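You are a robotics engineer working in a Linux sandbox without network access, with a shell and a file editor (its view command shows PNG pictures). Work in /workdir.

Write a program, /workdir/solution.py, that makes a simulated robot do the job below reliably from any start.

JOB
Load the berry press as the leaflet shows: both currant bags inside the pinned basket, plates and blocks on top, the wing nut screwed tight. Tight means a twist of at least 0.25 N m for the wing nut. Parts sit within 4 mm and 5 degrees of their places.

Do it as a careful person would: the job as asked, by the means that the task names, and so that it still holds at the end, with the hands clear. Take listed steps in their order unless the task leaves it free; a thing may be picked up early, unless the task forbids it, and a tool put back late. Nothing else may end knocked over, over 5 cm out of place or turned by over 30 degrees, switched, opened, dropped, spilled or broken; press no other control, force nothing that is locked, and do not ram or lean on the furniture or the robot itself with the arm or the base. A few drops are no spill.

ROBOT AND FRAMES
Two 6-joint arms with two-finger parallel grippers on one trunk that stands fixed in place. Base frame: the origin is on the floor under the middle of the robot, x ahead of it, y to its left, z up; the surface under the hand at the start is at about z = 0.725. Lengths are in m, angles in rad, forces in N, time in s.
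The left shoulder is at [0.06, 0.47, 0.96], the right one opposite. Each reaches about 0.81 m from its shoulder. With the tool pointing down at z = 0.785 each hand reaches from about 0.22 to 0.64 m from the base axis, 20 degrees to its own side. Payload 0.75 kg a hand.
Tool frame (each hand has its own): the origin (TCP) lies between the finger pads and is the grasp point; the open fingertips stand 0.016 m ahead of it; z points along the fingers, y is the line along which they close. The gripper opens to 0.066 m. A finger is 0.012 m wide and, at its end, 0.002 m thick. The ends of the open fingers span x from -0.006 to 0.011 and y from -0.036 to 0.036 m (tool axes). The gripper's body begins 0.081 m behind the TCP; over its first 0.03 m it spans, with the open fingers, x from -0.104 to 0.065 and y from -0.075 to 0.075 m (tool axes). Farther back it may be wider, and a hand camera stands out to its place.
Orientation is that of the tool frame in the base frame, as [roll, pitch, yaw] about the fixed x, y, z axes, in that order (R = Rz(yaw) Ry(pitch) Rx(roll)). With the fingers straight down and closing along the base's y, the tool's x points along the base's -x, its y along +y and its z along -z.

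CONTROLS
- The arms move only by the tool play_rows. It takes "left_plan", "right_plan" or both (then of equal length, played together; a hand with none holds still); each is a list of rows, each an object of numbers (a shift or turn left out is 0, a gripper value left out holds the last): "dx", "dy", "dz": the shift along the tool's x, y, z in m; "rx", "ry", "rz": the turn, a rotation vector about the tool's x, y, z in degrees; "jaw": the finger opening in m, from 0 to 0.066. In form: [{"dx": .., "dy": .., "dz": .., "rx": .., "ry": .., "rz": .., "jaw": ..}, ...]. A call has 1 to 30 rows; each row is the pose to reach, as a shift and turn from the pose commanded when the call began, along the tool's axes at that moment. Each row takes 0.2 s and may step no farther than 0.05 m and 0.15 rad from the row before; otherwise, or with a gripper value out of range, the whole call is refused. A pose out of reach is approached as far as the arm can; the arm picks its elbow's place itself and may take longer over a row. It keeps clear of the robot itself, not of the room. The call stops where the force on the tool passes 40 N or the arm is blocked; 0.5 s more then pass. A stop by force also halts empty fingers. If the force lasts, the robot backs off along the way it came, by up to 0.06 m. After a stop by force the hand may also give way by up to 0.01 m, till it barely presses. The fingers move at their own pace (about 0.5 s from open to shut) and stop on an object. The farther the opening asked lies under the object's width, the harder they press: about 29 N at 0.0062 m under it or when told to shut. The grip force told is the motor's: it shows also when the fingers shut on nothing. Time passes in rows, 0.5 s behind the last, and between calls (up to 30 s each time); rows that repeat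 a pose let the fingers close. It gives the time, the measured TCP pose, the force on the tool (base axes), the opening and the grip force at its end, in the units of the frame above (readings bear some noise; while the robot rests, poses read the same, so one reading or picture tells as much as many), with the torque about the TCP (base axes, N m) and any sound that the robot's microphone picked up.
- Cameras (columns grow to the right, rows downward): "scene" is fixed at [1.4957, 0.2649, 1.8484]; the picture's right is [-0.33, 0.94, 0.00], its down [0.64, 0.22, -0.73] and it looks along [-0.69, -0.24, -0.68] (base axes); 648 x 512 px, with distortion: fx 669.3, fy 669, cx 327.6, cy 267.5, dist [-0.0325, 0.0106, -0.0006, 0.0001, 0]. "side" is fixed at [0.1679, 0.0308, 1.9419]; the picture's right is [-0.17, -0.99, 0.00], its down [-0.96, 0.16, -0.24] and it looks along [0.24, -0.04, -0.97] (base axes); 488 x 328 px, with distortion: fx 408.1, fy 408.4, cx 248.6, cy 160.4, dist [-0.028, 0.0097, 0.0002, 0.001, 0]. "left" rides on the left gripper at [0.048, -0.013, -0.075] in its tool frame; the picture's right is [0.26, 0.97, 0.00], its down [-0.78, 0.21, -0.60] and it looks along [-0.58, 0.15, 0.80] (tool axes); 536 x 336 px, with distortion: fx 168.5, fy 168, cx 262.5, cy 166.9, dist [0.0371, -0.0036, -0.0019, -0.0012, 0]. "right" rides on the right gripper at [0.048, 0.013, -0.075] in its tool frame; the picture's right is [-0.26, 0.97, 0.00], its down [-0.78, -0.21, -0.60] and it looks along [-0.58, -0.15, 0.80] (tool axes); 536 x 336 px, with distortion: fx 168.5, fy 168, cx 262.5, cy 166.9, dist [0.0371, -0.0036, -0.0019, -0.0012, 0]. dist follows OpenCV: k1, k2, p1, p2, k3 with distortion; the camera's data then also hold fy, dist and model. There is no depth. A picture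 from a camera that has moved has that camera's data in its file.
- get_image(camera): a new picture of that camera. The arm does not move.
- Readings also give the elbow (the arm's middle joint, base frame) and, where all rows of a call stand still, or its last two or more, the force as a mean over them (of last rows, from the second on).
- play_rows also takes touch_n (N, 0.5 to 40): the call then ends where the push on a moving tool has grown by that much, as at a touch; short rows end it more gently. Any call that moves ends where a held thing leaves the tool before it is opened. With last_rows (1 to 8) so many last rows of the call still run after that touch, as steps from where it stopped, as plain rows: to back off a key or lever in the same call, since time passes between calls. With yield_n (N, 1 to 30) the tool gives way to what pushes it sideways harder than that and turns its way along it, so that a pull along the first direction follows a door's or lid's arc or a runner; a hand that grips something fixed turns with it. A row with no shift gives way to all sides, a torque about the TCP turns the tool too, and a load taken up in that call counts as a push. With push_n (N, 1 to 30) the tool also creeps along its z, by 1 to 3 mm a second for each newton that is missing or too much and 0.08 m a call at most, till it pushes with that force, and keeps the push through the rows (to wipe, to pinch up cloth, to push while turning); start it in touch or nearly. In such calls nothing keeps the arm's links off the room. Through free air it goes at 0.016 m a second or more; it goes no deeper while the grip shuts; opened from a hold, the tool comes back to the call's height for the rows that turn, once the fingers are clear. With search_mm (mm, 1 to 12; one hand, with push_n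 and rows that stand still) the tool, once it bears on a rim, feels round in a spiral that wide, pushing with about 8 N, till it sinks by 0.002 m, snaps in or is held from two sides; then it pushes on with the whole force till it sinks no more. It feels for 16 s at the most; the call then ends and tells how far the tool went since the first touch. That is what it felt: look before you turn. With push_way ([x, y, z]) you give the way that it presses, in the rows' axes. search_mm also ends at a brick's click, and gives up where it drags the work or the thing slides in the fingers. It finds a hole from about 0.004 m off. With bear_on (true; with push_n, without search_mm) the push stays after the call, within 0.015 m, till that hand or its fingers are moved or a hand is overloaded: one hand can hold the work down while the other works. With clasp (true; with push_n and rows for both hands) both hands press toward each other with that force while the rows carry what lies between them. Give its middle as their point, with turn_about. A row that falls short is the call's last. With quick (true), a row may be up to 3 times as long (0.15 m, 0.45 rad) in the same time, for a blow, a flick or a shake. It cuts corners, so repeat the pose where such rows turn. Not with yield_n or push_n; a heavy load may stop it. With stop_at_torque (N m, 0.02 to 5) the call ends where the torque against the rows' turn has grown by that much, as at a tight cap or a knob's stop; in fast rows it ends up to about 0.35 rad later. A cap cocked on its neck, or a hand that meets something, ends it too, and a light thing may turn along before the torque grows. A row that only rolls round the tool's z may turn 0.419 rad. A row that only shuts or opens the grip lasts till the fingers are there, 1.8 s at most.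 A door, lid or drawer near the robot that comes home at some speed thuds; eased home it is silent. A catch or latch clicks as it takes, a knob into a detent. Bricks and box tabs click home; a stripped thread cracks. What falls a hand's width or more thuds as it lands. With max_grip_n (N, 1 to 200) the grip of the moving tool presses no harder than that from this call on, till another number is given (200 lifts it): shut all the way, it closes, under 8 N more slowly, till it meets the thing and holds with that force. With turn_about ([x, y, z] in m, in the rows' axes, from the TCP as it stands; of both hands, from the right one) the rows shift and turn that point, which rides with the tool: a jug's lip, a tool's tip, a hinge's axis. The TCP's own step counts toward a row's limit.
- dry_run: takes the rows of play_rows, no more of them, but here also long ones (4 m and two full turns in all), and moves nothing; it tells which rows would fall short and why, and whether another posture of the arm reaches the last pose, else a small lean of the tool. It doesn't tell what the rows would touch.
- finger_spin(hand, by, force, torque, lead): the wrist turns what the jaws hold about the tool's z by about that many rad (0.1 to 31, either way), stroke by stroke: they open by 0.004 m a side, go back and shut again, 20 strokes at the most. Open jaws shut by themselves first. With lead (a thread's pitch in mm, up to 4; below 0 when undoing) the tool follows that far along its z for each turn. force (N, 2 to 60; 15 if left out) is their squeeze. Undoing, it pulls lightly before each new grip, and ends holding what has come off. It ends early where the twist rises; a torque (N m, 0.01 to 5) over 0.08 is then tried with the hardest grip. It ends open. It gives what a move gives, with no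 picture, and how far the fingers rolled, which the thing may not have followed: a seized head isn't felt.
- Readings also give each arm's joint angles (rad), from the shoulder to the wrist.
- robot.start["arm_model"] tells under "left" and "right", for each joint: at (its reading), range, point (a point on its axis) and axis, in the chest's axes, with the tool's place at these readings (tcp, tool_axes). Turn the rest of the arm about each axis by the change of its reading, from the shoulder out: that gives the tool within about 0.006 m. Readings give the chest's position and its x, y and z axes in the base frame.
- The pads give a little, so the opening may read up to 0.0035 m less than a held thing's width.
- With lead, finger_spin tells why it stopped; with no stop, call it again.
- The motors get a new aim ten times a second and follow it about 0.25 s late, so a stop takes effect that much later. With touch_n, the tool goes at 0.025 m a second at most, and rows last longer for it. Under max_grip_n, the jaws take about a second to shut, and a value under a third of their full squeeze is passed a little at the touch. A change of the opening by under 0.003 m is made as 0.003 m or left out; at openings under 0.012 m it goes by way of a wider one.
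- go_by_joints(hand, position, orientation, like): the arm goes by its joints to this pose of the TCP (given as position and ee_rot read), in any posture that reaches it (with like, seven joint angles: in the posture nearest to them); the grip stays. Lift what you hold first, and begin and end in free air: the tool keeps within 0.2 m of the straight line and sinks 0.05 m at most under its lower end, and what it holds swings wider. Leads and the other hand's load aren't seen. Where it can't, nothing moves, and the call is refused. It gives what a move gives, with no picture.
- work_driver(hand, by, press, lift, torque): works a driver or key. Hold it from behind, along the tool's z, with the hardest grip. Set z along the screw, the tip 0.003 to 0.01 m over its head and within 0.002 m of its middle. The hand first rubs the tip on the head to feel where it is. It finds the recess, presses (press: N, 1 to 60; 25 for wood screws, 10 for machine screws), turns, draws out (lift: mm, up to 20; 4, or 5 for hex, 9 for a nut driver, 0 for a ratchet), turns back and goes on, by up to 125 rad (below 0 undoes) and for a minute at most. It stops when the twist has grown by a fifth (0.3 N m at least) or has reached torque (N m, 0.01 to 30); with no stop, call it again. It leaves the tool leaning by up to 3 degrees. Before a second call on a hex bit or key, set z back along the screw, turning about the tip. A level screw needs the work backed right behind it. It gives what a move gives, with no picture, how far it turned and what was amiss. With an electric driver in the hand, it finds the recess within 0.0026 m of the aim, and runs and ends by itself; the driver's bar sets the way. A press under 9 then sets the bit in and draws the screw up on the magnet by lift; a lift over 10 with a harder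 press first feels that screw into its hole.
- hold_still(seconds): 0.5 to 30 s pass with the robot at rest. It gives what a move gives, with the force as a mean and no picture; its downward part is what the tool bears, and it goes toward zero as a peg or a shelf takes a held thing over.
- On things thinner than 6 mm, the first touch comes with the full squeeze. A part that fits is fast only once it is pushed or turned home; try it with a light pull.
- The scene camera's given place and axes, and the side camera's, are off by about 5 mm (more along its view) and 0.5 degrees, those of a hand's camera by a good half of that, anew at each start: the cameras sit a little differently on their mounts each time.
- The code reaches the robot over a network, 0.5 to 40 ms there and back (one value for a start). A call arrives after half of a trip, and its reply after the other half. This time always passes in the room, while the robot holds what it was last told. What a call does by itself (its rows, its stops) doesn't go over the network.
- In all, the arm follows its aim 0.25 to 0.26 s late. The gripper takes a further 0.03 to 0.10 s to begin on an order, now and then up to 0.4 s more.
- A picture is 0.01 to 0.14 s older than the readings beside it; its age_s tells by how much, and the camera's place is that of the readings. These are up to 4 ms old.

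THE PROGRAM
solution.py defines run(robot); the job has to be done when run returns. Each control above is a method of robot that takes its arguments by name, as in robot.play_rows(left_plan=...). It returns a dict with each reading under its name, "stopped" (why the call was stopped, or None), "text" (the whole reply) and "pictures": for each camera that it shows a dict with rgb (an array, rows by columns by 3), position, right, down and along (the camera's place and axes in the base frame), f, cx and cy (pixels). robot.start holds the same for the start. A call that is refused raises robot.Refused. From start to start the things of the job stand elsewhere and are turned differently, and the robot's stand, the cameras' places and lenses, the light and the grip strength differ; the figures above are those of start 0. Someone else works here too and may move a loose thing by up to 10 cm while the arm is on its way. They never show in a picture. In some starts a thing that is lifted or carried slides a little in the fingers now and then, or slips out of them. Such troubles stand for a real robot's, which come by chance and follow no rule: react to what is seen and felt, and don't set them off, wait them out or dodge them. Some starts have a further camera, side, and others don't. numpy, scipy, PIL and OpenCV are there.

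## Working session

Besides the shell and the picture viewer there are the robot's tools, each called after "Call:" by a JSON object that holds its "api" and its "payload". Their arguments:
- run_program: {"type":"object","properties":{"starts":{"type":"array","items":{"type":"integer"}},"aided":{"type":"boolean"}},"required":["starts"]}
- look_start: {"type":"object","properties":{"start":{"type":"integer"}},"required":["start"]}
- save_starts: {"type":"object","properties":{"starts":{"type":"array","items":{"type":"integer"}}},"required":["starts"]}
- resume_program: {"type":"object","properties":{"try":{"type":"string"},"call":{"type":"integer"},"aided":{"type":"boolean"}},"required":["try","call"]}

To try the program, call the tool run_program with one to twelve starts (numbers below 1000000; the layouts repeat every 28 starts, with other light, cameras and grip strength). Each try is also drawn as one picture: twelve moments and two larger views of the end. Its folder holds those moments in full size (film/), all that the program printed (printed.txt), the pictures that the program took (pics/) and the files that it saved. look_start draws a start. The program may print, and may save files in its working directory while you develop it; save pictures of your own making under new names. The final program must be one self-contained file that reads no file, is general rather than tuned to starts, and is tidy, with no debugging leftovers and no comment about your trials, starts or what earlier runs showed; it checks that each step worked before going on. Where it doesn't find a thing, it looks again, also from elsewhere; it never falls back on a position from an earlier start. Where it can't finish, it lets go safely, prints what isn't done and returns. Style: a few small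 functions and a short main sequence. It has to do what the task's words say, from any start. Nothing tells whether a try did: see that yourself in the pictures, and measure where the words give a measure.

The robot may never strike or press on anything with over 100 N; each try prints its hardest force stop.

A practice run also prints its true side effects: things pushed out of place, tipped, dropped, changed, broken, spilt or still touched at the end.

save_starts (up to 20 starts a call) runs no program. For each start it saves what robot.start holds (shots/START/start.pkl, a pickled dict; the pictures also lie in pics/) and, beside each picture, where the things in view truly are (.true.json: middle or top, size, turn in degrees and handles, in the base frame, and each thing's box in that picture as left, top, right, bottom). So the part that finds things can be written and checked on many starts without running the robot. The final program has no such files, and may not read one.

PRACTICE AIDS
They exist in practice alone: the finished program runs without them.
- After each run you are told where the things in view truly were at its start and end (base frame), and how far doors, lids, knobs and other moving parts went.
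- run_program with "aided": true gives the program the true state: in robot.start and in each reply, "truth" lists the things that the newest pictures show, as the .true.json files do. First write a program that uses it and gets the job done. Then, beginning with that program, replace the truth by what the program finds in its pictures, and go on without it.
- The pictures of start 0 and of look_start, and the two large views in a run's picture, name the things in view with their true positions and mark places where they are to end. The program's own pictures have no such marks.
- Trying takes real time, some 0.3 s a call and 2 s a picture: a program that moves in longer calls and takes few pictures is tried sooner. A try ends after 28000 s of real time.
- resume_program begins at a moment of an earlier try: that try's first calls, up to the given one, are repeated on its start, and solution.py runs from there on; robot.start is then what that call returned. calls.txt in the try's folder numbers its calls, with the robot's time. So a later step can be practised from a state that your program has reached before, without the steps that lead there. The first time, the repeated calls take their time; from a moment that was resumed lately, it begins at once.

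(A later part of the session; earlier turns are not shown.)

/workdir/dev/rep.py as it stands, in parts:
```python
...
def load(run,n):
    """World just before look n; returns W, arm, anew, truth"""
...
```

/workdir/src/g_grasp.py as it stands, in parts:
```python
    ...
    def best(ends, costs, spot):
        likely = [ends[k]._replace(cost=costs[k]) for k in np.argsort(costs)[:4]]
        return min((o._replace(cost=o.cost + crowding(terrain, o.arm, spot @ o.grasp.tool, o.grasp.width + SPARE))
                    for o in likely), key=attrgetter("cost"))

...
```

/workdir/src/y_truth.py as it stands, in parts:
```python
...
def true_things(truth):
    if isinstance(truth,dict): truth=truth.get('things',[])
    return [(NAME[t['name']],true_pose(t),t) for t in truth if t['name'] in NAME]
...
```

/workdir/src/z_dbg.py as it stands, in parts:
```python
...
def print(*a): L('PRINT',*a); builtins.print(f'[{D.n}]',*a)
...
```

View /workdir/v/a.png

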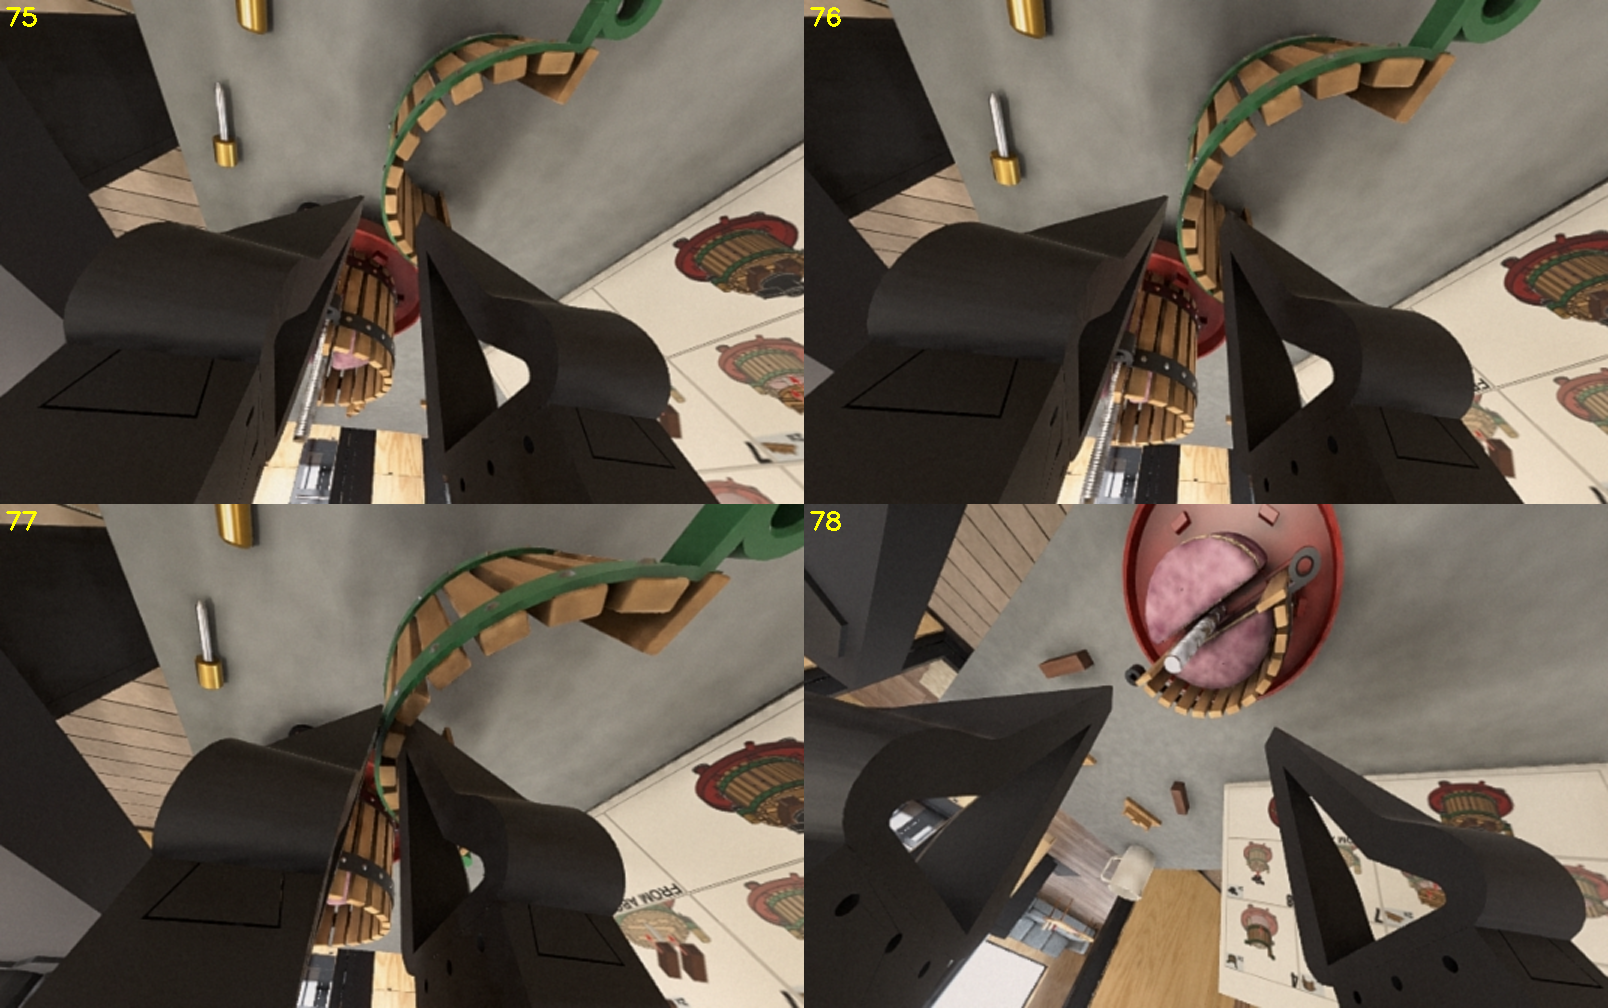

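```bash
cd /workdir; ls runs/038_start274/film; cat > dev/t2.py <<'E'
from rep import *
run='038_start274'; best=[]
for n in range(78,150):
    d=pickle.load(open(f'runs/{run}/dbg/{n:03d}.pkl','rb'))
    for k,T,t in true_things(d['truth']):
        if k=='green': best.append((norm(np.array(d['pic']['position'])[:2]-t['centre'][:2]),n,t))
best.sort(key=lambda b:b[0]); print([b[1] for b in best[:6]],best[0][2])
d=pickle.load(open(f'runs/{run}/dbg/{best[0][1]:03d}.pkl','rb')); print([t for k,T,t in true_things(d['truth']) if k=='pin'])
ims=[pickle.load(open(f'runs/{run}/dbg/{b[1]:03d}.pkl','rb'))['pic']['rgb'][...,::-1] for b in best[:4]]
cv2.imwrite('v/a.png',np.vstack([np.hstack(ims[:2]),np.hstack(ims[2:])]))
E
./py dev/t2.py
```

```text
00_0s.png
01_31s.png
02_61s.png
03_107s.png
04_136s.png
05_178s.png
06_224s.png
07_293s.png
08_370s.png
09_520s.png
10_650s.png
11_800s.png
[82, 87, 120, 89, 84, 119] {'name': 'green-banded basket half', 'centre': [0.235, 0.138, 0.762], 'size': [0.171, 0.074, 0.1], 'yaw': 98.0, 'tilt': 90, 'foot_top_z': [0.715, 0.809]}
[{'name': 'locking pin', 'centre': [0.255, 0.091, 0.731], 'size': [0.016, 0.016, 0.062], 'yaw': 10.0, 'tilt': 82, 'foot_top_z': [0.716, 0.747]}, {'name': 'locking pin', 'centre': [0.269, 0.217, 0.733], 'size': [0.016, 0.016, 0.062], 'yaw': 147.0, 'tilt': 90, 'foot_top_z': [0.723, 0.743]}]
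```

View /workdir/v/a.png

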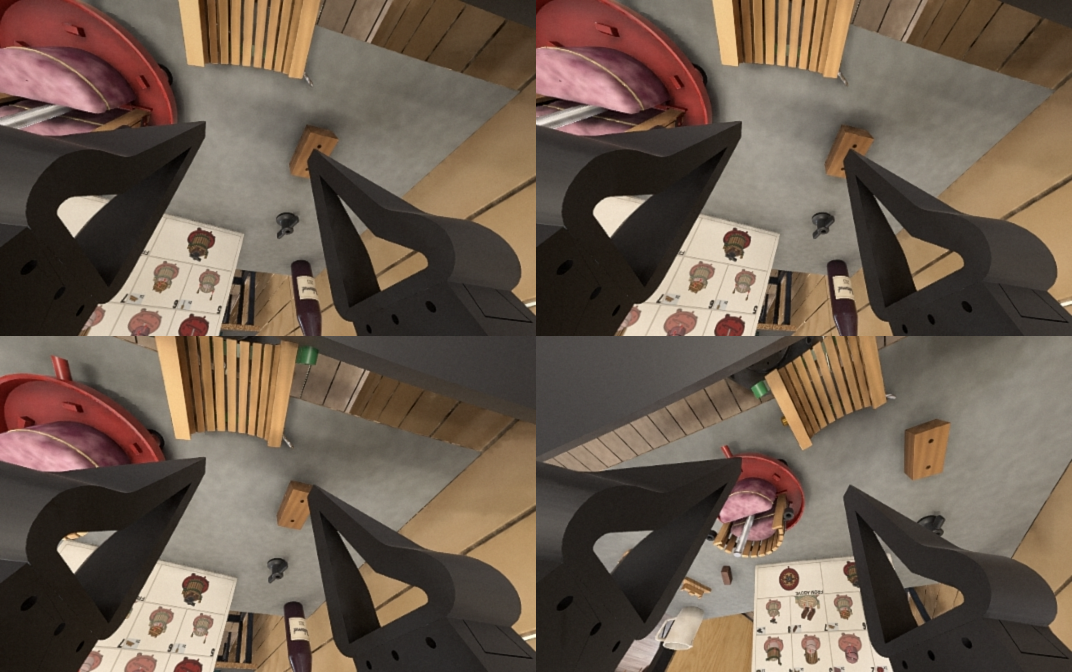

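```bash
cd /workdir; ls; wc -l src/*; du -sh runs; ls runs | tail -30
```

```text
__pycache__
backup
dev
explib.py
lg
lg.py
mk.sh
mont.py
pics
py
runs
shots
solution.py
src
start0
top.py
tr.py
v
   86 src/a_geom.py
  124 src/b_shapes.py
  297 src/c_vision.py
  354 src/d_world.py
  186 src/e_arm.py
  113 src/f_plan.py
  193 src/g_grasp.py
  224 src/h_move.py
  237 src/i_job.py
   14 src/k_run.py
   19 src/t_ctl.py
   10 src/t_survey.py
   17 src/y_truth.py
   91 src/z_dbg.py
 1965 total
9.1G	runs
034_start242
034_start270
034_start298
034_start326
035_start242
036_start242
037_start250
037_start251
037_start252
037_start253
037_start254
037_start255
037_start256
037_start257
037_start258
037_start259
037_start260
037_start261
038_start262
038_start263
038_start264
038_start265
038_start266
038_start267
038_start268
038_start269
038_start271
038_start272
038_start273
038_start274
```

```bash
cd /workdir; cat src/a_geom.py src/b_shapes.py src/c_vision.py
```

```text
"""Loads the berry press: bags, basket halves, pins, plates, blocks, wing nut.

The hand cameras fit edge models of the parts, which also corrects the arms' readings.
Each part is then carried to its place under visual control, and checked there.
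"""
from collections import namedtuple
from contextlib import suppress
from copy import copy
from functools import partial
from itertools import groupby, product
from operator import attrgetter

import cv2
import numpy as np
from numpy.linalg import inv, norm
from scipy.interpolate import interp1d
from scipy.linalg import block_diag
from scipy.spatial import cKDTree
from scipy.spatial.distance import cdist
from scipy.spatial.transform import Rotation

TABLE = 0.725
MM = 0.001
DEG = np.pi / 180
DOWN = np.diag([-1.0, 1.0, -1.0, 1.0])
OPEN, EMPTY = 0.066, 0.002  # Openings of the fingers.
PAD = np.array([3.4, 0, 11]) * MM  # Where the fingers take hold, in the tool frame.


class Trouble(Exception):
    """A step did not work out, and may be tried again."""


class Failure(Exception):
    """The job cannot be finished."""


# ---------------------------------------------------------------- poses

def pose(position=(0, 0, 0), rotation=None):
    T = np.eye(4)
    T[:3, 3] = position
    if rotation is not None:
        T[:3, :3] = rotation
    return T


def rot(vector):
    return cv2.Rodrigues(np.array(vector, float))[0]


def shift(x=0.0, y=0.0, z=0.0):
    return pose((x, y, z))


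def turn(x=0.0, y=0.0, z=0.0):
    return pose(rotation=rot((x, y, z)))


def flat(x, y, yaw, z=TABLE):
    return shift(x, y, z) @ turn(z=yaw)


def heading(T):
    return np.arctan2(T[1, 0], T[0, 0])


def apply(T, points):
    return points @ np.swapaxes(T[..., :3, :3], -1, -2) + T[..., None, :3, 3]


def nudge(T, step):
    """Shifts poses by step[:3] and turns them about their origin by step[3:], in base axes."""
    T = T.copy()
    T[..., :3, :3] = rot(step[3:]) @ T[..., :3, :3]
    T[..., :3, 3] += step[:3]
    return T


def gap(A, B):
    """The nudge that takes B to A."""
    return np.r_[A[:3, 3] - B[:3, 3], Rotation.from_matrix(A[:3, :3] @ B[:3, :3].T).as_rotvec()]


def spread(length, angle):
    return np.r_[np.broadcast_to(length, 3) * MM, np.broadcast_to(angle, 3) * DEG]


# ---------------------------------------------------------------- shapes (mm, as lists of quads)

# Colours of faces that look up, with the table as 1.
COLOURS = dict(table=(1, 1, 1), red=(1.25, .52, .5), steel=(1.4, 1.35, 1.35), wood=(1.5, 1.17, .8),
               dark=(.9, .66, .55), oak=(1.27, .94, .65), brass=(1.5, 1.12, .55), black=(.5, .48, .49),
               green=(.72, 1.15, .8), bag=(1.4, .98, 1.12), paper=(1.65, 1.6, 1.55), finger=(.4, .38, .36),
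               hole=(.1, .1, .1))
MATERIALS = list(COLOURS)


def loft(rings, closed=True):
    rings = np.array(rings, float)
    ahead = np.roll(rings, -1, 1)
    quads = np.stack([rings[:-1], ahead[:-1], ahead[1:], rings[1:]], 2)
    return (quads if closed else quads[:, :-1]).reshape(-1, 4, 3)


def lathe(profile, count=16, arc=None):
    a = np.linspace(*arc, count) if arc else np.linspace(0, 2 * np.pi, count, endpoint=False)
    return loft([np.c_[r * np.cos(a), r * np.sin(a), z + 0 * a] for r, z in profile], not arc)


def tube(inner, outer, bottom, top, *rest):
    return lathe([(inner, bottom), (outer, bottom), (outer, top), (inner, top), (inner, bottom)], *rest)


def segment(radius, chord, levels):
    """A D-shaped prism; levels are (scale, height) pairs."""
    edge = np.arcsin(chord / radius)
    a = np.linspace(edge, np.pi - edge, 25)
    outline = radius * np.c_[np.cos(a), np.sin(a)]
    middle = outline.mean(0)
    levels = [(0, levels[0][1]), *levels, (0, levels[-1][1])]
    return loft([np.c_[middle + (outline - middle) * scale, z + 0 * a] for scale, z in levels])


def box(x0, x1, y0, y1, z0, z1):
    low, high = [np.array([(x0, y0, z), (x1, y0, z), (x1, y1, z), (x0, y1, z)]) for z in (z0, z1)]
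    return np.concatenate([loft([low, high]), [low[::-1], high]])


def around(quads, degrees):
    return np.concatenate([quads @ rot((0, 0, a * DEG)).T for a in degrees])


class Mesh:
    """Coloured quads, with their edges and a cloud of surface points."""

    def __init__(self, **parts):
        self.quads = np.concatenate([q for quads in parts.values() for q in quads]) * MM
        self.material = np.concatenate([[MATERIALS.index(m)] * len(q) for m in parts for q in parts[m]])
        q = self.quads
        normal = np.cross(q[:, 2] - q[:, 0], q[:, 3] - q[:, 1])
        self.normal = normal / (norm(normal, axis=1)[:, None] + 1e-15)
        corners, edges = np.round(q * 1e5 + .01).astype(int), {}
        for face in np.flatnonzero(norm(normal, axis=1) > 1e-12):
            for k in range(4):
                a, b = sorted([tuple(corners[face, k]), tuple(corners[face, (k + 1) % 4])])
                if a != b:
                    edges.setdefault((self.material[face], a, b), [face, k, face])[2] = face
        face, k, other = np.array(list(edges.values())).T
        fold = np.where(face == other, 0, (self.normal[face] * self.normal[other]).sum(1))
        keep = fold < .9999
        self.faces, self.crease = np.c_[face, other][keep], fold[keep] < .8
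        self.tails, self.heads = q[face, k][keep], q[face, (k + 1) % 4][keep]
        self.cloud, self.skin = self.cover(q), self.cover(q, 2 * MM)
        self.foot = self.cloud[self.cloud[:, 2] < 4 * MM]
        self.crown = self.cloud[self.cloud[:, 2] > q[..., 2].max() - 4 * MM]
        main = self.cover(q[self.material == self.material[0]])
        self.middle, self.bulk = main.mean(0), norm(main.std(0))
        self.radius = norm(self.cloud - self.middle, axis=1).max()

    @staticmethod
    def cover(quads, spacing=4 * MM):
        points = []
        for a, b, c, d in quads:
            s = np.linspace(0, 1, 2 + int(max(norm(b - a), norm(c - d)) / spacing))[:, None, None]
            t = np.linspace(0, 1, 2 + int(max(norm(d - a), norm(c - b)) / spacing))[:, None]
            points.append(((a + (b - a) * s) * (1 - t) + (d + (c - d) * s) * t).reshape(-1, 3))
        points = np.concatenate(points)
        return points[np.unique(np.round(points / spacing), axis=0, return_index=True)[1]]


def basket_half(colour, eye):
    boards = [around(box(57, 63.2, -5.55, 5.55, 0, 100), np.linspace(13.9, 166.1, 11)),
              box(48.2, 64.9, 2, 6.2, 0, 99.9), box(-64.9, -48.2, 2, 6.2, 0, 99.9)]
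    bands = [tube(63.7, 65.3, z, z + 13, 25, (.03, np.pi - .03)) for z in (12, eye)]
    eyes = around(tube(3.8, 8.5, eye + .3, eye + 12) + [77, 0, 0], (0, 180))
    return Mesh(wood=boards, **{colour: bands + [eyes]})


# Sections of a finger along the tool's z: z, x from, x to, thickness.
FINGER = np.array([(-68, -8, 24, 18.5), (-57.3, -18, 35.5, 18.5), (-53.2, -19.2, 32.4, 18.5),
                   (-39, -15.6, 20.5, 22.2), (-15, -9.6, 15.7, 12.1), (16, -1.7, 8.7, 1.2)])


def finger(side):
    rings = [[(a, .24 + (16 - z) * .043, z), (b, .24 + (16 - z) * .043, z), (b, .24 + t, z), (a, .24 + t, z)]
             for z, a, b, t in [*FINGER, (16, 3, 3, 0)]]
    return Mesh(finger=[(loft(rings) * [1, side, 1])[:, ::side]])


FINGERS = {side: finger(side) for side in (1, -1)}
SHAPES = dict(
    press=Mesh(red=[lathe([(0, 28.3), (98.2, 28.3), (99.6, 47.8), (96.3, 47.8), (94, 33.6), (0, 33.6)], 60),
                    around(box(67.5, 75, -6.9, 6.9, 33.6, 42.7), range(30, 360, 60)),
                    box(-44.3, 44.3, -6.7, 6.7, 33.6, 41.6), box(-66.9, 66.9, -1.2, 1.2, 33.6, 40.1),
                    tube(0, 5.7, 97, 119) @ rot((np.pi / 2, 0, 0)).T + [0, 0, 33]],
               steel=[tube(0, 5.7, 33.6, 175)]),
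    black=basket_half("black", 72),
    green=basket_half("green", 86),
    bag=Mesh(bag=[segment(54, 9, [(.92, 0), (.99, 7.7), (.968, 57.7), (.953, 65.9), (.948, 67.9)])]),
    plate=Mesh(wood=[segment(55.2, 7.3, [(1, 0), (1, 11.3)]), box(-37.8, 37.8, 22, 35.7, 11.3, 27.6),
                     *[box(a, b, 22, 35.7, 27.6, 33.4) for a, b in ((-37.8, -33.1), (-8.8, 8.8), (33.1, 37.8))]]),
    holder=Mesh(oak=[box(-45, 45, -25, 25, 0, 34)]),
    block=Mesh(dark=[box(-11, 11, -40, 40, 0, 23.8)]),
    nut=Mesh(black=[lathe([(0, 0), (27.1, 0), (27.1, 6.2), (16.8, 11), (14.8, 37.5), (13.4, 39.3), (6.2, 39.3)], 32),
                    around(box(13.4, 44.5, -4.1, 4.1, 21.3, 35.6), (0, 180))],
             hole=[lathe([(6.2, 39.3), (6.2, 5), (0, 5)])]),
    pin=Mesh(brass=[lathe([(0, 40.3), (7.8, 40.3), (7.8, 60.2), (5.9, 62), (0, 62)])],
             steel=[lathe([(0, 0), (1, 0), (3, 8.9), (3, 40.3)], 12)]),
    leaflet=Mesh(paper=[box(-2, 2, -210, 210, 0, 325) @ rot((0, 35 * DEG, 0)).T]))


# ---------------------------------------------------------------- pictures

def tint(rgb):
    """Brightness and two colour axes, on which shade counts for little."""
    return np.log(np.asarray(rgb, "f4") + .08) @ np.float32([[.2, .9, .5], [.2, -.9, .5], [.2, 0, -1]])


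def painted(colour, up):
    return tint(colour * (.62 + .38 * np.clip(up, -.4, 1))[..., None])


def pick(image, uv):
    """Interpolated pixel values at an array of picture positions."""
    where = uv.reshape(len(uv), -1, 2).astype("f4")
    return cv2.remap(image, where, None, cv2.INTER_LINEAR, borderMode=cv2.BORDER_REPLICATE).reshape(*uv.shape[:-1], -1)


def lookup(image, uv):
    """The pixel values nearest to a list of picture positions."""
    u, v = np.rint(uv).clip(0, np.array(image.shape[::-1]) - 1).astype(int).T
    return image[v, u]


def table_grid(cell, height=0.0):
    x, y = np.meshgrid(np.arange(.17, .88, cell), np.arange(-.66, .66, cell), indexing="ij")
    return np.stack([x, y, 0 * x + TABLE + height], -1)


def table_grey(samples, earlier):
    """The table's colour among some pixels, given what it was in the camera's earlier pictures."""
    grey = np.median(earlier or [(150, 150, 150)], 0)
    for _ in range(2):
        off = tint(samples / grey) - tint((1, 1, 1))
        alike = samples[(norm(off[:, 1:], axis=1) < .06 + .25 / (1 + len(earlier))) & (off[:, 0] > -.4)]
        grey = np.median(alike, 0) if len(alike) > 60 else grey
    return grey.astype("f4")


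class View:
    """An undistorted picture, scaled to the table's grey. T is the camera's pose."""

    def __init__(self, picture, greys):
        self.K = np.array([[picture["f"], 0, picture["cx"]], [0, picture["fy"], picture["cy"]], [0, 0, 1]])
        axes = np.c_[picture["right"], picture["down"], picture["along"]]
        self.T = pose(picture["position"], Rotation.from_matrix(axes).as_matrix())
        rgb, inside = [cv2.undistort(image, self.K, np.array(picture["dist"]))
                       for image in (picture["rgb"], np.full(picture["rgb"].shape[:2], 255, "u1"))]
        self.valid = cv2.erode((inside > 254).astype("u1"), np.ones((5, 5)), borderValue=0) > 0
        uv = self.project(table_grid(.01)[8:42, 15:-15].reshape(-1, 3))
        uv = uv[((uv > 15) & (uv < [rgb.shape[1] - 15, .45 * rgb.shape[0]])).all(1)].astype(int)
        self.grey = table_grey(rgb[uv[:, 1], uv[:, 0]], greys)
        self.rgb = cv2.GaussianBlur(rgb / self.grey, (0, 0), .7)
        self.tint = tint(self.rgb)
        self.soft = cv2.GaussianBlur(self.tint, (0, 0), 2)

    def pixels(self, points):
        """Picture positions of points in the camera's frame."""
        return points[..., :2] / np.maximum(points[..., 2:], 1e-4) * self.K[[0, 1], [0, 1]] + self.K[:2, 2]

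    def project(self, points):
        return self.pixels(apply(inv(self.T), points))

    def raster(self, quads):
        """For each pixel the nearest quad's number (from 1) and its inverse depth."""
        height, width = self.valid.shape
        uv = self.pixels(quads)
        normal = np.cross(quads[:, 2] - quads[:, 0], quads[:, 3] - quads[:, 1])
        offset = (normal * quads[:, 0]).sum(1)

        def spans(start, end, limit):
            start, end = np.ceil([start, end]).clip(0, limit).astype(int)
            count = np.maximum(end - start, 0)
            return count, np.arange(count.sum()) - np.repeat(np.cumsum(count) - count - start, count)

        facing = (offset < 0) & (quads[..., 2].min(1) > .004)
        count, y = spans(uv[..., 1].min(1), uv[..., 1].max(1) * facing, height)
        face = np.repeat(np.arange(len(quads)), count)
        a, b = uv[face], np.roll(uv[face], -1, 1)
        t = (y[:, None] - a[..., 1]) / (b[..., 1] - a[..., 1] + 1e-9)
        cut, hit = a[..., 0] + t * (b[..., 0] - a[..., 0]), (t >= 0) & (t <= 1)
        count, x = spans(np.where(hit, cut, 1e9).min(1), np.where(hit, cut, -1).max(1), width)
        plane = normal[face] / offset[face, None] @ inv(self.K)
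        near = np.repeat(plane[:, 0], count) * x + np.repeat(plane[:, 1] * y + plane[:, 2], count)
        buffer = np.zeros(height * width, np.int64)
        np.maximum.at(buffer, np.repeat(y * width, count) + x,
                      (near * 1e6).astype(np.int64) << 16 | np.repeat(face + 1, count))
        buffer = buffer.reshape(height, width)
        return buffer & 0xffff, (buffer >> 16).astype("f4") * 1e-6

    def relief(self):
        """Where the picture has edges, whatever their colour and contrast."""
        slope = norm([cv2.Sobel(self.tint, -1, *way) for way in ((1, 0), (0, 1))], axis=(0, 3))
        slope = (slope / (slope + .3)).astype("f4")
        return slope - cv2.GaussianBlur(slope, (0, 0), 2.5)

    def window(self, centre, radius):
        """The part of the view round a point of the room."""
        part = copy(self)
        size = int(radius * self.K[0, 0] * 1.5 / max(apply(inv(self.T), centre[None])[0, 2], .03)) + 12
        u, v = self.project(centre[None])[0].clip(0, self.valid.shape[::-1]).astype(int)
        left, top = max(u - size, 0), max(v - size, 0)
        for layer in ("valid", "rgb", "tint", "soft"):
            setattr(part, layer, getattr(self, layer)[top:v + size, left:u + size].copy())
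        part.valid[[0, -1]] = part.valid[:, [0, -1]] = False
        part.K = self.K - [[0, 0, left], [0, 0, top], [0, 0, 0]]
        return part


class Render:
    """What a view should show of bodies, given as (mesh, pose) pairs."""

    def __init__(self, view, bodies):
        self.view, self.bodies = view, bodies
        self.face, self.near = view.raster(np.concatenate([apply(inv(view.T) @ T, m.quads) for m, T in bodies]))
        self.material = material = np.concatenate([[0]] + [m.material for m, _ in bodies])
        up = np.concatenate([[1]] + [m.normal @ T[2, :3] for m, T in bodies])
        self.colour = painted(np.array(list(COLOURS.values()))[material], up)
        self.body = np.repeat(np.arange(-1, len(bodies)), [1] + [len(m.quads) for m, _ in bodies])
        fingers = (material == MATERIALS.index("finger"))[self.face].astype("u1")
        self.free = view.valid & (cv2.dilate(fingers, np.ones((9, 9))) == 0)
        self.far = cv2.erode(self.near, np.ones((3, 3)))

    def edges(self, index, spacing=4):
        """Points on a body's visible edges, with their normals and the expected step in tint."""
        view, (mesh, T) = self.view, self.bodies[index]
        M = inv(view.T) @ T
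        front = (((inv(M)[:3, 3] - mesh.quads[:, 0]) * mesh.normal).sum(1) > 0)[mesh.faces]
        a, b = apply(M, mesh.tails), apply(M, mesh.heads)
        shown = np.flatnonzero(((front[:, 0] != front[:, 1]) | mesh.crease & front[:, 0])
                               & (a[:, 2] > .01) & (b[:, 2] > .01))
        run = view.pixels(b[shown]) - view.pixels(a[shown])
        length = norm(run, axis=1).clip(1e-6, 600)
        ends = np.r_[0, np.cumsum(length)]
        along = np.arange(spacing / 2, ends[-1], spacing)
        k = np.searchsorted(ends, along) - 1
        t, edge = ((along - ends[k]) / length[k])[:, None], shown[k]
        points = mesh.tails[edge] + t * (mesh.heads - mesh.tails)[edge]
        local = apply(M, points)
        uv, normal = view.pixels(local), run[k][:, ::-1] * [1, -1] / norm(run[k], axis=1)[:, None].clip(1e-6)
        step = self.colour[lookup(self.face, uv + 1.3 * normal)] - self.colour[lookup(self.face, uv - 1.3 * normal)]
        free = view.valid if mesh in FINGERS.values() else self.free
        ok = lookup(free, uv) & (lookup(self.far, uv) * (local[:, 2] - .0015) < 1) & (norm(step, axis=1) > .08)
        return Edges(view, points[ok], uv[ok], normal[ok], step[ok])

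    def shown(self, index):
        """The share of a body that lies in the picture and is not hidden by others."""
        mesh, T = self.bodies[index]
        uv = self.view.project(apply(T, mesh.cloud[::3]))
        return (lookup(self.free, uv) & np.isin(self.body[lookup(self.face, uv)], (-1, index))).mean()

    def likeness(self, index):
        """How well the picture's colours agree with a body's, from 0 to 1."""
        mask = (self.body[self.face] == index) & self.free
        miss = self.view.tint[mask] - self.colour[self.face[mask]]
        return np.exp(-(miss ** 2).sum(1) / .12).sum() / (mask.sum() + 1)

    def green(self, index):
        """Whether the picture is green where a body should be."""
        mask = ((self.body == index) & (self.material == MATERIALS.index("green")))[self.face] & self.free
        return (self.view.tint[mask][:, 1] < -.13).sum() > .15 * mask.sum()

    def gain(self, index):
        """How many pixels a body explains better than the bare table does."""
        mask = (self.body[self.face] == index) & self.free
        body, table = [np.exp(-((self.view.tint[mask] - colour) ** 2).sum(1) / .06).sum()
                       for colour in (self.colour[self.face[mask]], self.colour[0])]
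        return body - table

    def search(self, indices, scatter, pivot, tries=400):
        """The nudge of these bodies about a pivot that best lays their outlines on the picture's."""
        view, edges = self.view, [self.edges(k) for k in indices]
        if sum(len(e.uv) for e in edges) < LEAST_EDGES:
            return np.zeros(6)
        points = np.concatenate([apply(self.bodies[k][1], e.points) for k, e in zip(indices, edges)])
        uv, across = np.concatenate([e.uv for e in edges]), 3 * np.concatenate([e.normal for e in edges])
        drawn = cv2.GaussianBlur(self.colour[self.face], (0, 0), 2)
        step = pick(drawn, uv + across) - pick(drawn, uv - across)
        weight = (step ** 2).sum(1) + 1e-6
        random = np.random.default_rng(0)
        k = random.choice(len(points), min(tries // 3, 200), p=weight / weight.sum())
        points, across, step, weight = points[k] - pivot, across[k], step[k], weight[k]
        best, free = np.zeros((1, 6)), self.free.astype("f4")
        for scale in (1, .4, .2, .1):
            z = np.r_[best, best[random.integers(len(best), size=tries)] + scale * random.normal(size=(tries, 6))]
            turns = Rotation.from_rotvec(z[:, 3:] * scatter[3:]).as_matrix()
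            uv = view.project(points @ turns.transpose(0, 2, 1) + (z[:, :3] * scatter[:3] + pivot)[:, None])
            seen, found = pick(free, uv)[..., 0], pick(view.soft, uv + across) - pick(view.soft, uv - across)
            match = (2 * (found * step).sum(2) / ((found ** 2).sum(2) + weight)).clip(0) ** 2
            score = (match * seen + .15 * (1 - seen)).mean(1) - .002 * (z ** 2).sum(1)
            best = z[np.argsort(-score)[:int(2 + 25 * scale)]]
        return best[0] * scatter


class Edges:
    """Model edge points, and the edges of the picture that lie across them."""

    def __init__(self, view, points, uv, normal, step):
        self.view, self.points, self.uv, self.normal, self.step = view, points, uv, normal, step

    def scan(self, reach):
        offsets = np.arange(-reach - 2, reach + 3.)
        line = self.uv[:, None] + offsets[:, None] * self.normal[:, None]
        aside = 1.3 * self.normal[:, None, ::-1] * [1, -1]

        def slope(image):
            profile = (pick(image, line) + pick(image, line + aside) + pick(image, line - aside)) / 3
            return profile[:, 2:] - profile[:, :-2]

        size, g = norm(self.step, axis=1)[:, None], slope(self.view.tint)
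        r = ((g * self.step[:, None]).sum(2) / size).clip(0) ** 2 / (norm(g, axis=2) + 1e-3)
        peak = r[:, 1:-1]
        self.strength = ((peak >= r[:, :-2]) & (peak > r[:, 2:])) * peak ** 2 / (peak ** 2 + (.3 * size) ** 2 + .0009)
        g = slope(self.view.rgb)
        a, b, c = [(part * g[:, 1:-1]).sum(2) for part in (g[:, :-2], g[:, 1:-1], g[:, 2:])]
        self.offsets = offsets[2:-2] + (.5 * (c - a) / (2 * b - a - c).clip(1e-6)).clip(-1, 1)
        return self

    def pull(self, T, blur):
        """For the body at T: normal equations for nudging it onto the picture's edges, and the share that fits."""
        view, world = self.view, apply(T, self.points)
        local = apply(inv(view.T), world)
        now = ((view.pixels(local) - self.uv) * self.normal).sum(1)
        weights = self.strength * np.exp(-.5 * ((self.offsets - now[:, None]) / blur) ** 2)
        total = weights.sum(1)
        miss, trust = (weights * self.offsets).sum(1) / (total + 1e-9) - now, total / (total + .15)
        g = self.normal * view.K[[0, 1], [0, 1]] / local[:, 2:]
        g = np.c_[g, -(g * local[:, :2]).sum(1) / local[:, 2]] @ view.T[:3, :3].T
        J = np.c_[g, np.cross(world - T[:3, 3], g)]
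        # Errors along one outline are alike, so many points tell little more than some dozens.
        weighted = J.T * trust / (blur ** 2 * (3 + trust.sum() / 25))
        return weighted @ J, weighted @ miss, trust.mean()


# Rounds of edge fitting: how many pixels to scan, and the blurs to use in turn.
ROUNDS = ((8, (4, 4, 3, 2, 2)), (5, (2, 2, 1.5, 1.5)), (3, (1.2, 1.2, 1, 1)))
LEAST_EDGES = 12


def lever(point, pivot):
    """Turns a nudge about a pivot into the same nudge about another point."""
    A = np.eye(6)
    A[:3, 3:] = np.cross(point - pivot, np.eye(3))
    return A


def fit(view, mesh, start, scatter, others):
    """Fits one body among others to the view. Gives its pose and how good the fit is."""
    T, prior, share = start, np.diag(1 / scatter ** 2), 0
    for reach, blurs in ROUNDS:
        render = Render(view, [(mesh, T)] + others)
        edges = render.edges(0, 3)
        if len(edges.uv) < LEAST_EDGES:
            return T, 0
        edges.scan(reach)
        for blur in blurs:
            H, b, share = edges.pull(T, blur)
            T = nudge(T, np.linalg.solve(H + prior, b - prior @ gap(T, start)))
    return T, share * render.likeness(0) ** .5


def tip_scores(view, poses):
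    """For poses of a pin: how well the picture shows a grey shaft that ends in a point just there."""
    def at(points):
        return pick(view.tint, view.project(apply(poses, MM * (np.array(points) + [slide, 0, 0]))))

    scores = []
    for slide in np.linspace(-1.5, 1.5, 5):
        shaft = np.median(at([(x, 0, z) for z in (12, 15, 18, 21) for x in (-1.5, 0, 1.5)]), 1)
        inside, beyond, beside = [np.exp(-((at(points) - shaft[:, None]) ** 2).sum(2) / .03).mean(1) for points in (
            [(x * z / 6, 0, z) for z in (2.5, 4, 6, 8, 11) for x in (-1, 0, 1)],
            [(x, 0, z) for z in (-1.5, -3, -5) for x in (-1, 0, 1)],
            [(x * (2.5 + .28 * z), 0, z) for z in (0, 2, 4, 6) for x in (-1, 1)])]
        scores.append((inside - (beyond + beside) / 2) * np.exp(-((shaft - tint((.75, .68, .65))) ** 2).sum(1) / .16))
    return np.max(scores, 0)


def finger_bodies(tool, width):
    return [(mesh, tool @ shift(y=side * width / 2)) for side, mesh in FINGERS.items()]


def camera_mount(view, read, width):
    """The camera's pose in the tool frame, from the fingers' outlines."""
    view.T = given = inv(read) @ view.T
    bodies, prior = finger_bodies(np.eye(4), width), np.diag(1 / spread(2.5, .25) ** 2)
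    for reach, blurs in ((14, (7, 7, 5, 5, 3.5, 3.5)), *ROUNDS):
        render = Render(view, bodies)
        edges = [render.edges(k).scan(reach) for k in (0, 1)]
        for blur in blurs:
            H, b = prior, -prior @ gap(view.T, given)
            for edge, (_, T) in zip(edges, bodies):
                A = -lever(T[:3, 3], view.T[:3, 3])
                part = edge.pull(T, blur)
                H, b = H + A.T @ part[0] @ A, b + A.T @ part[1]
            view.T = nudge(view.T, np.linalg.solve(H, b))
    return view.T
```

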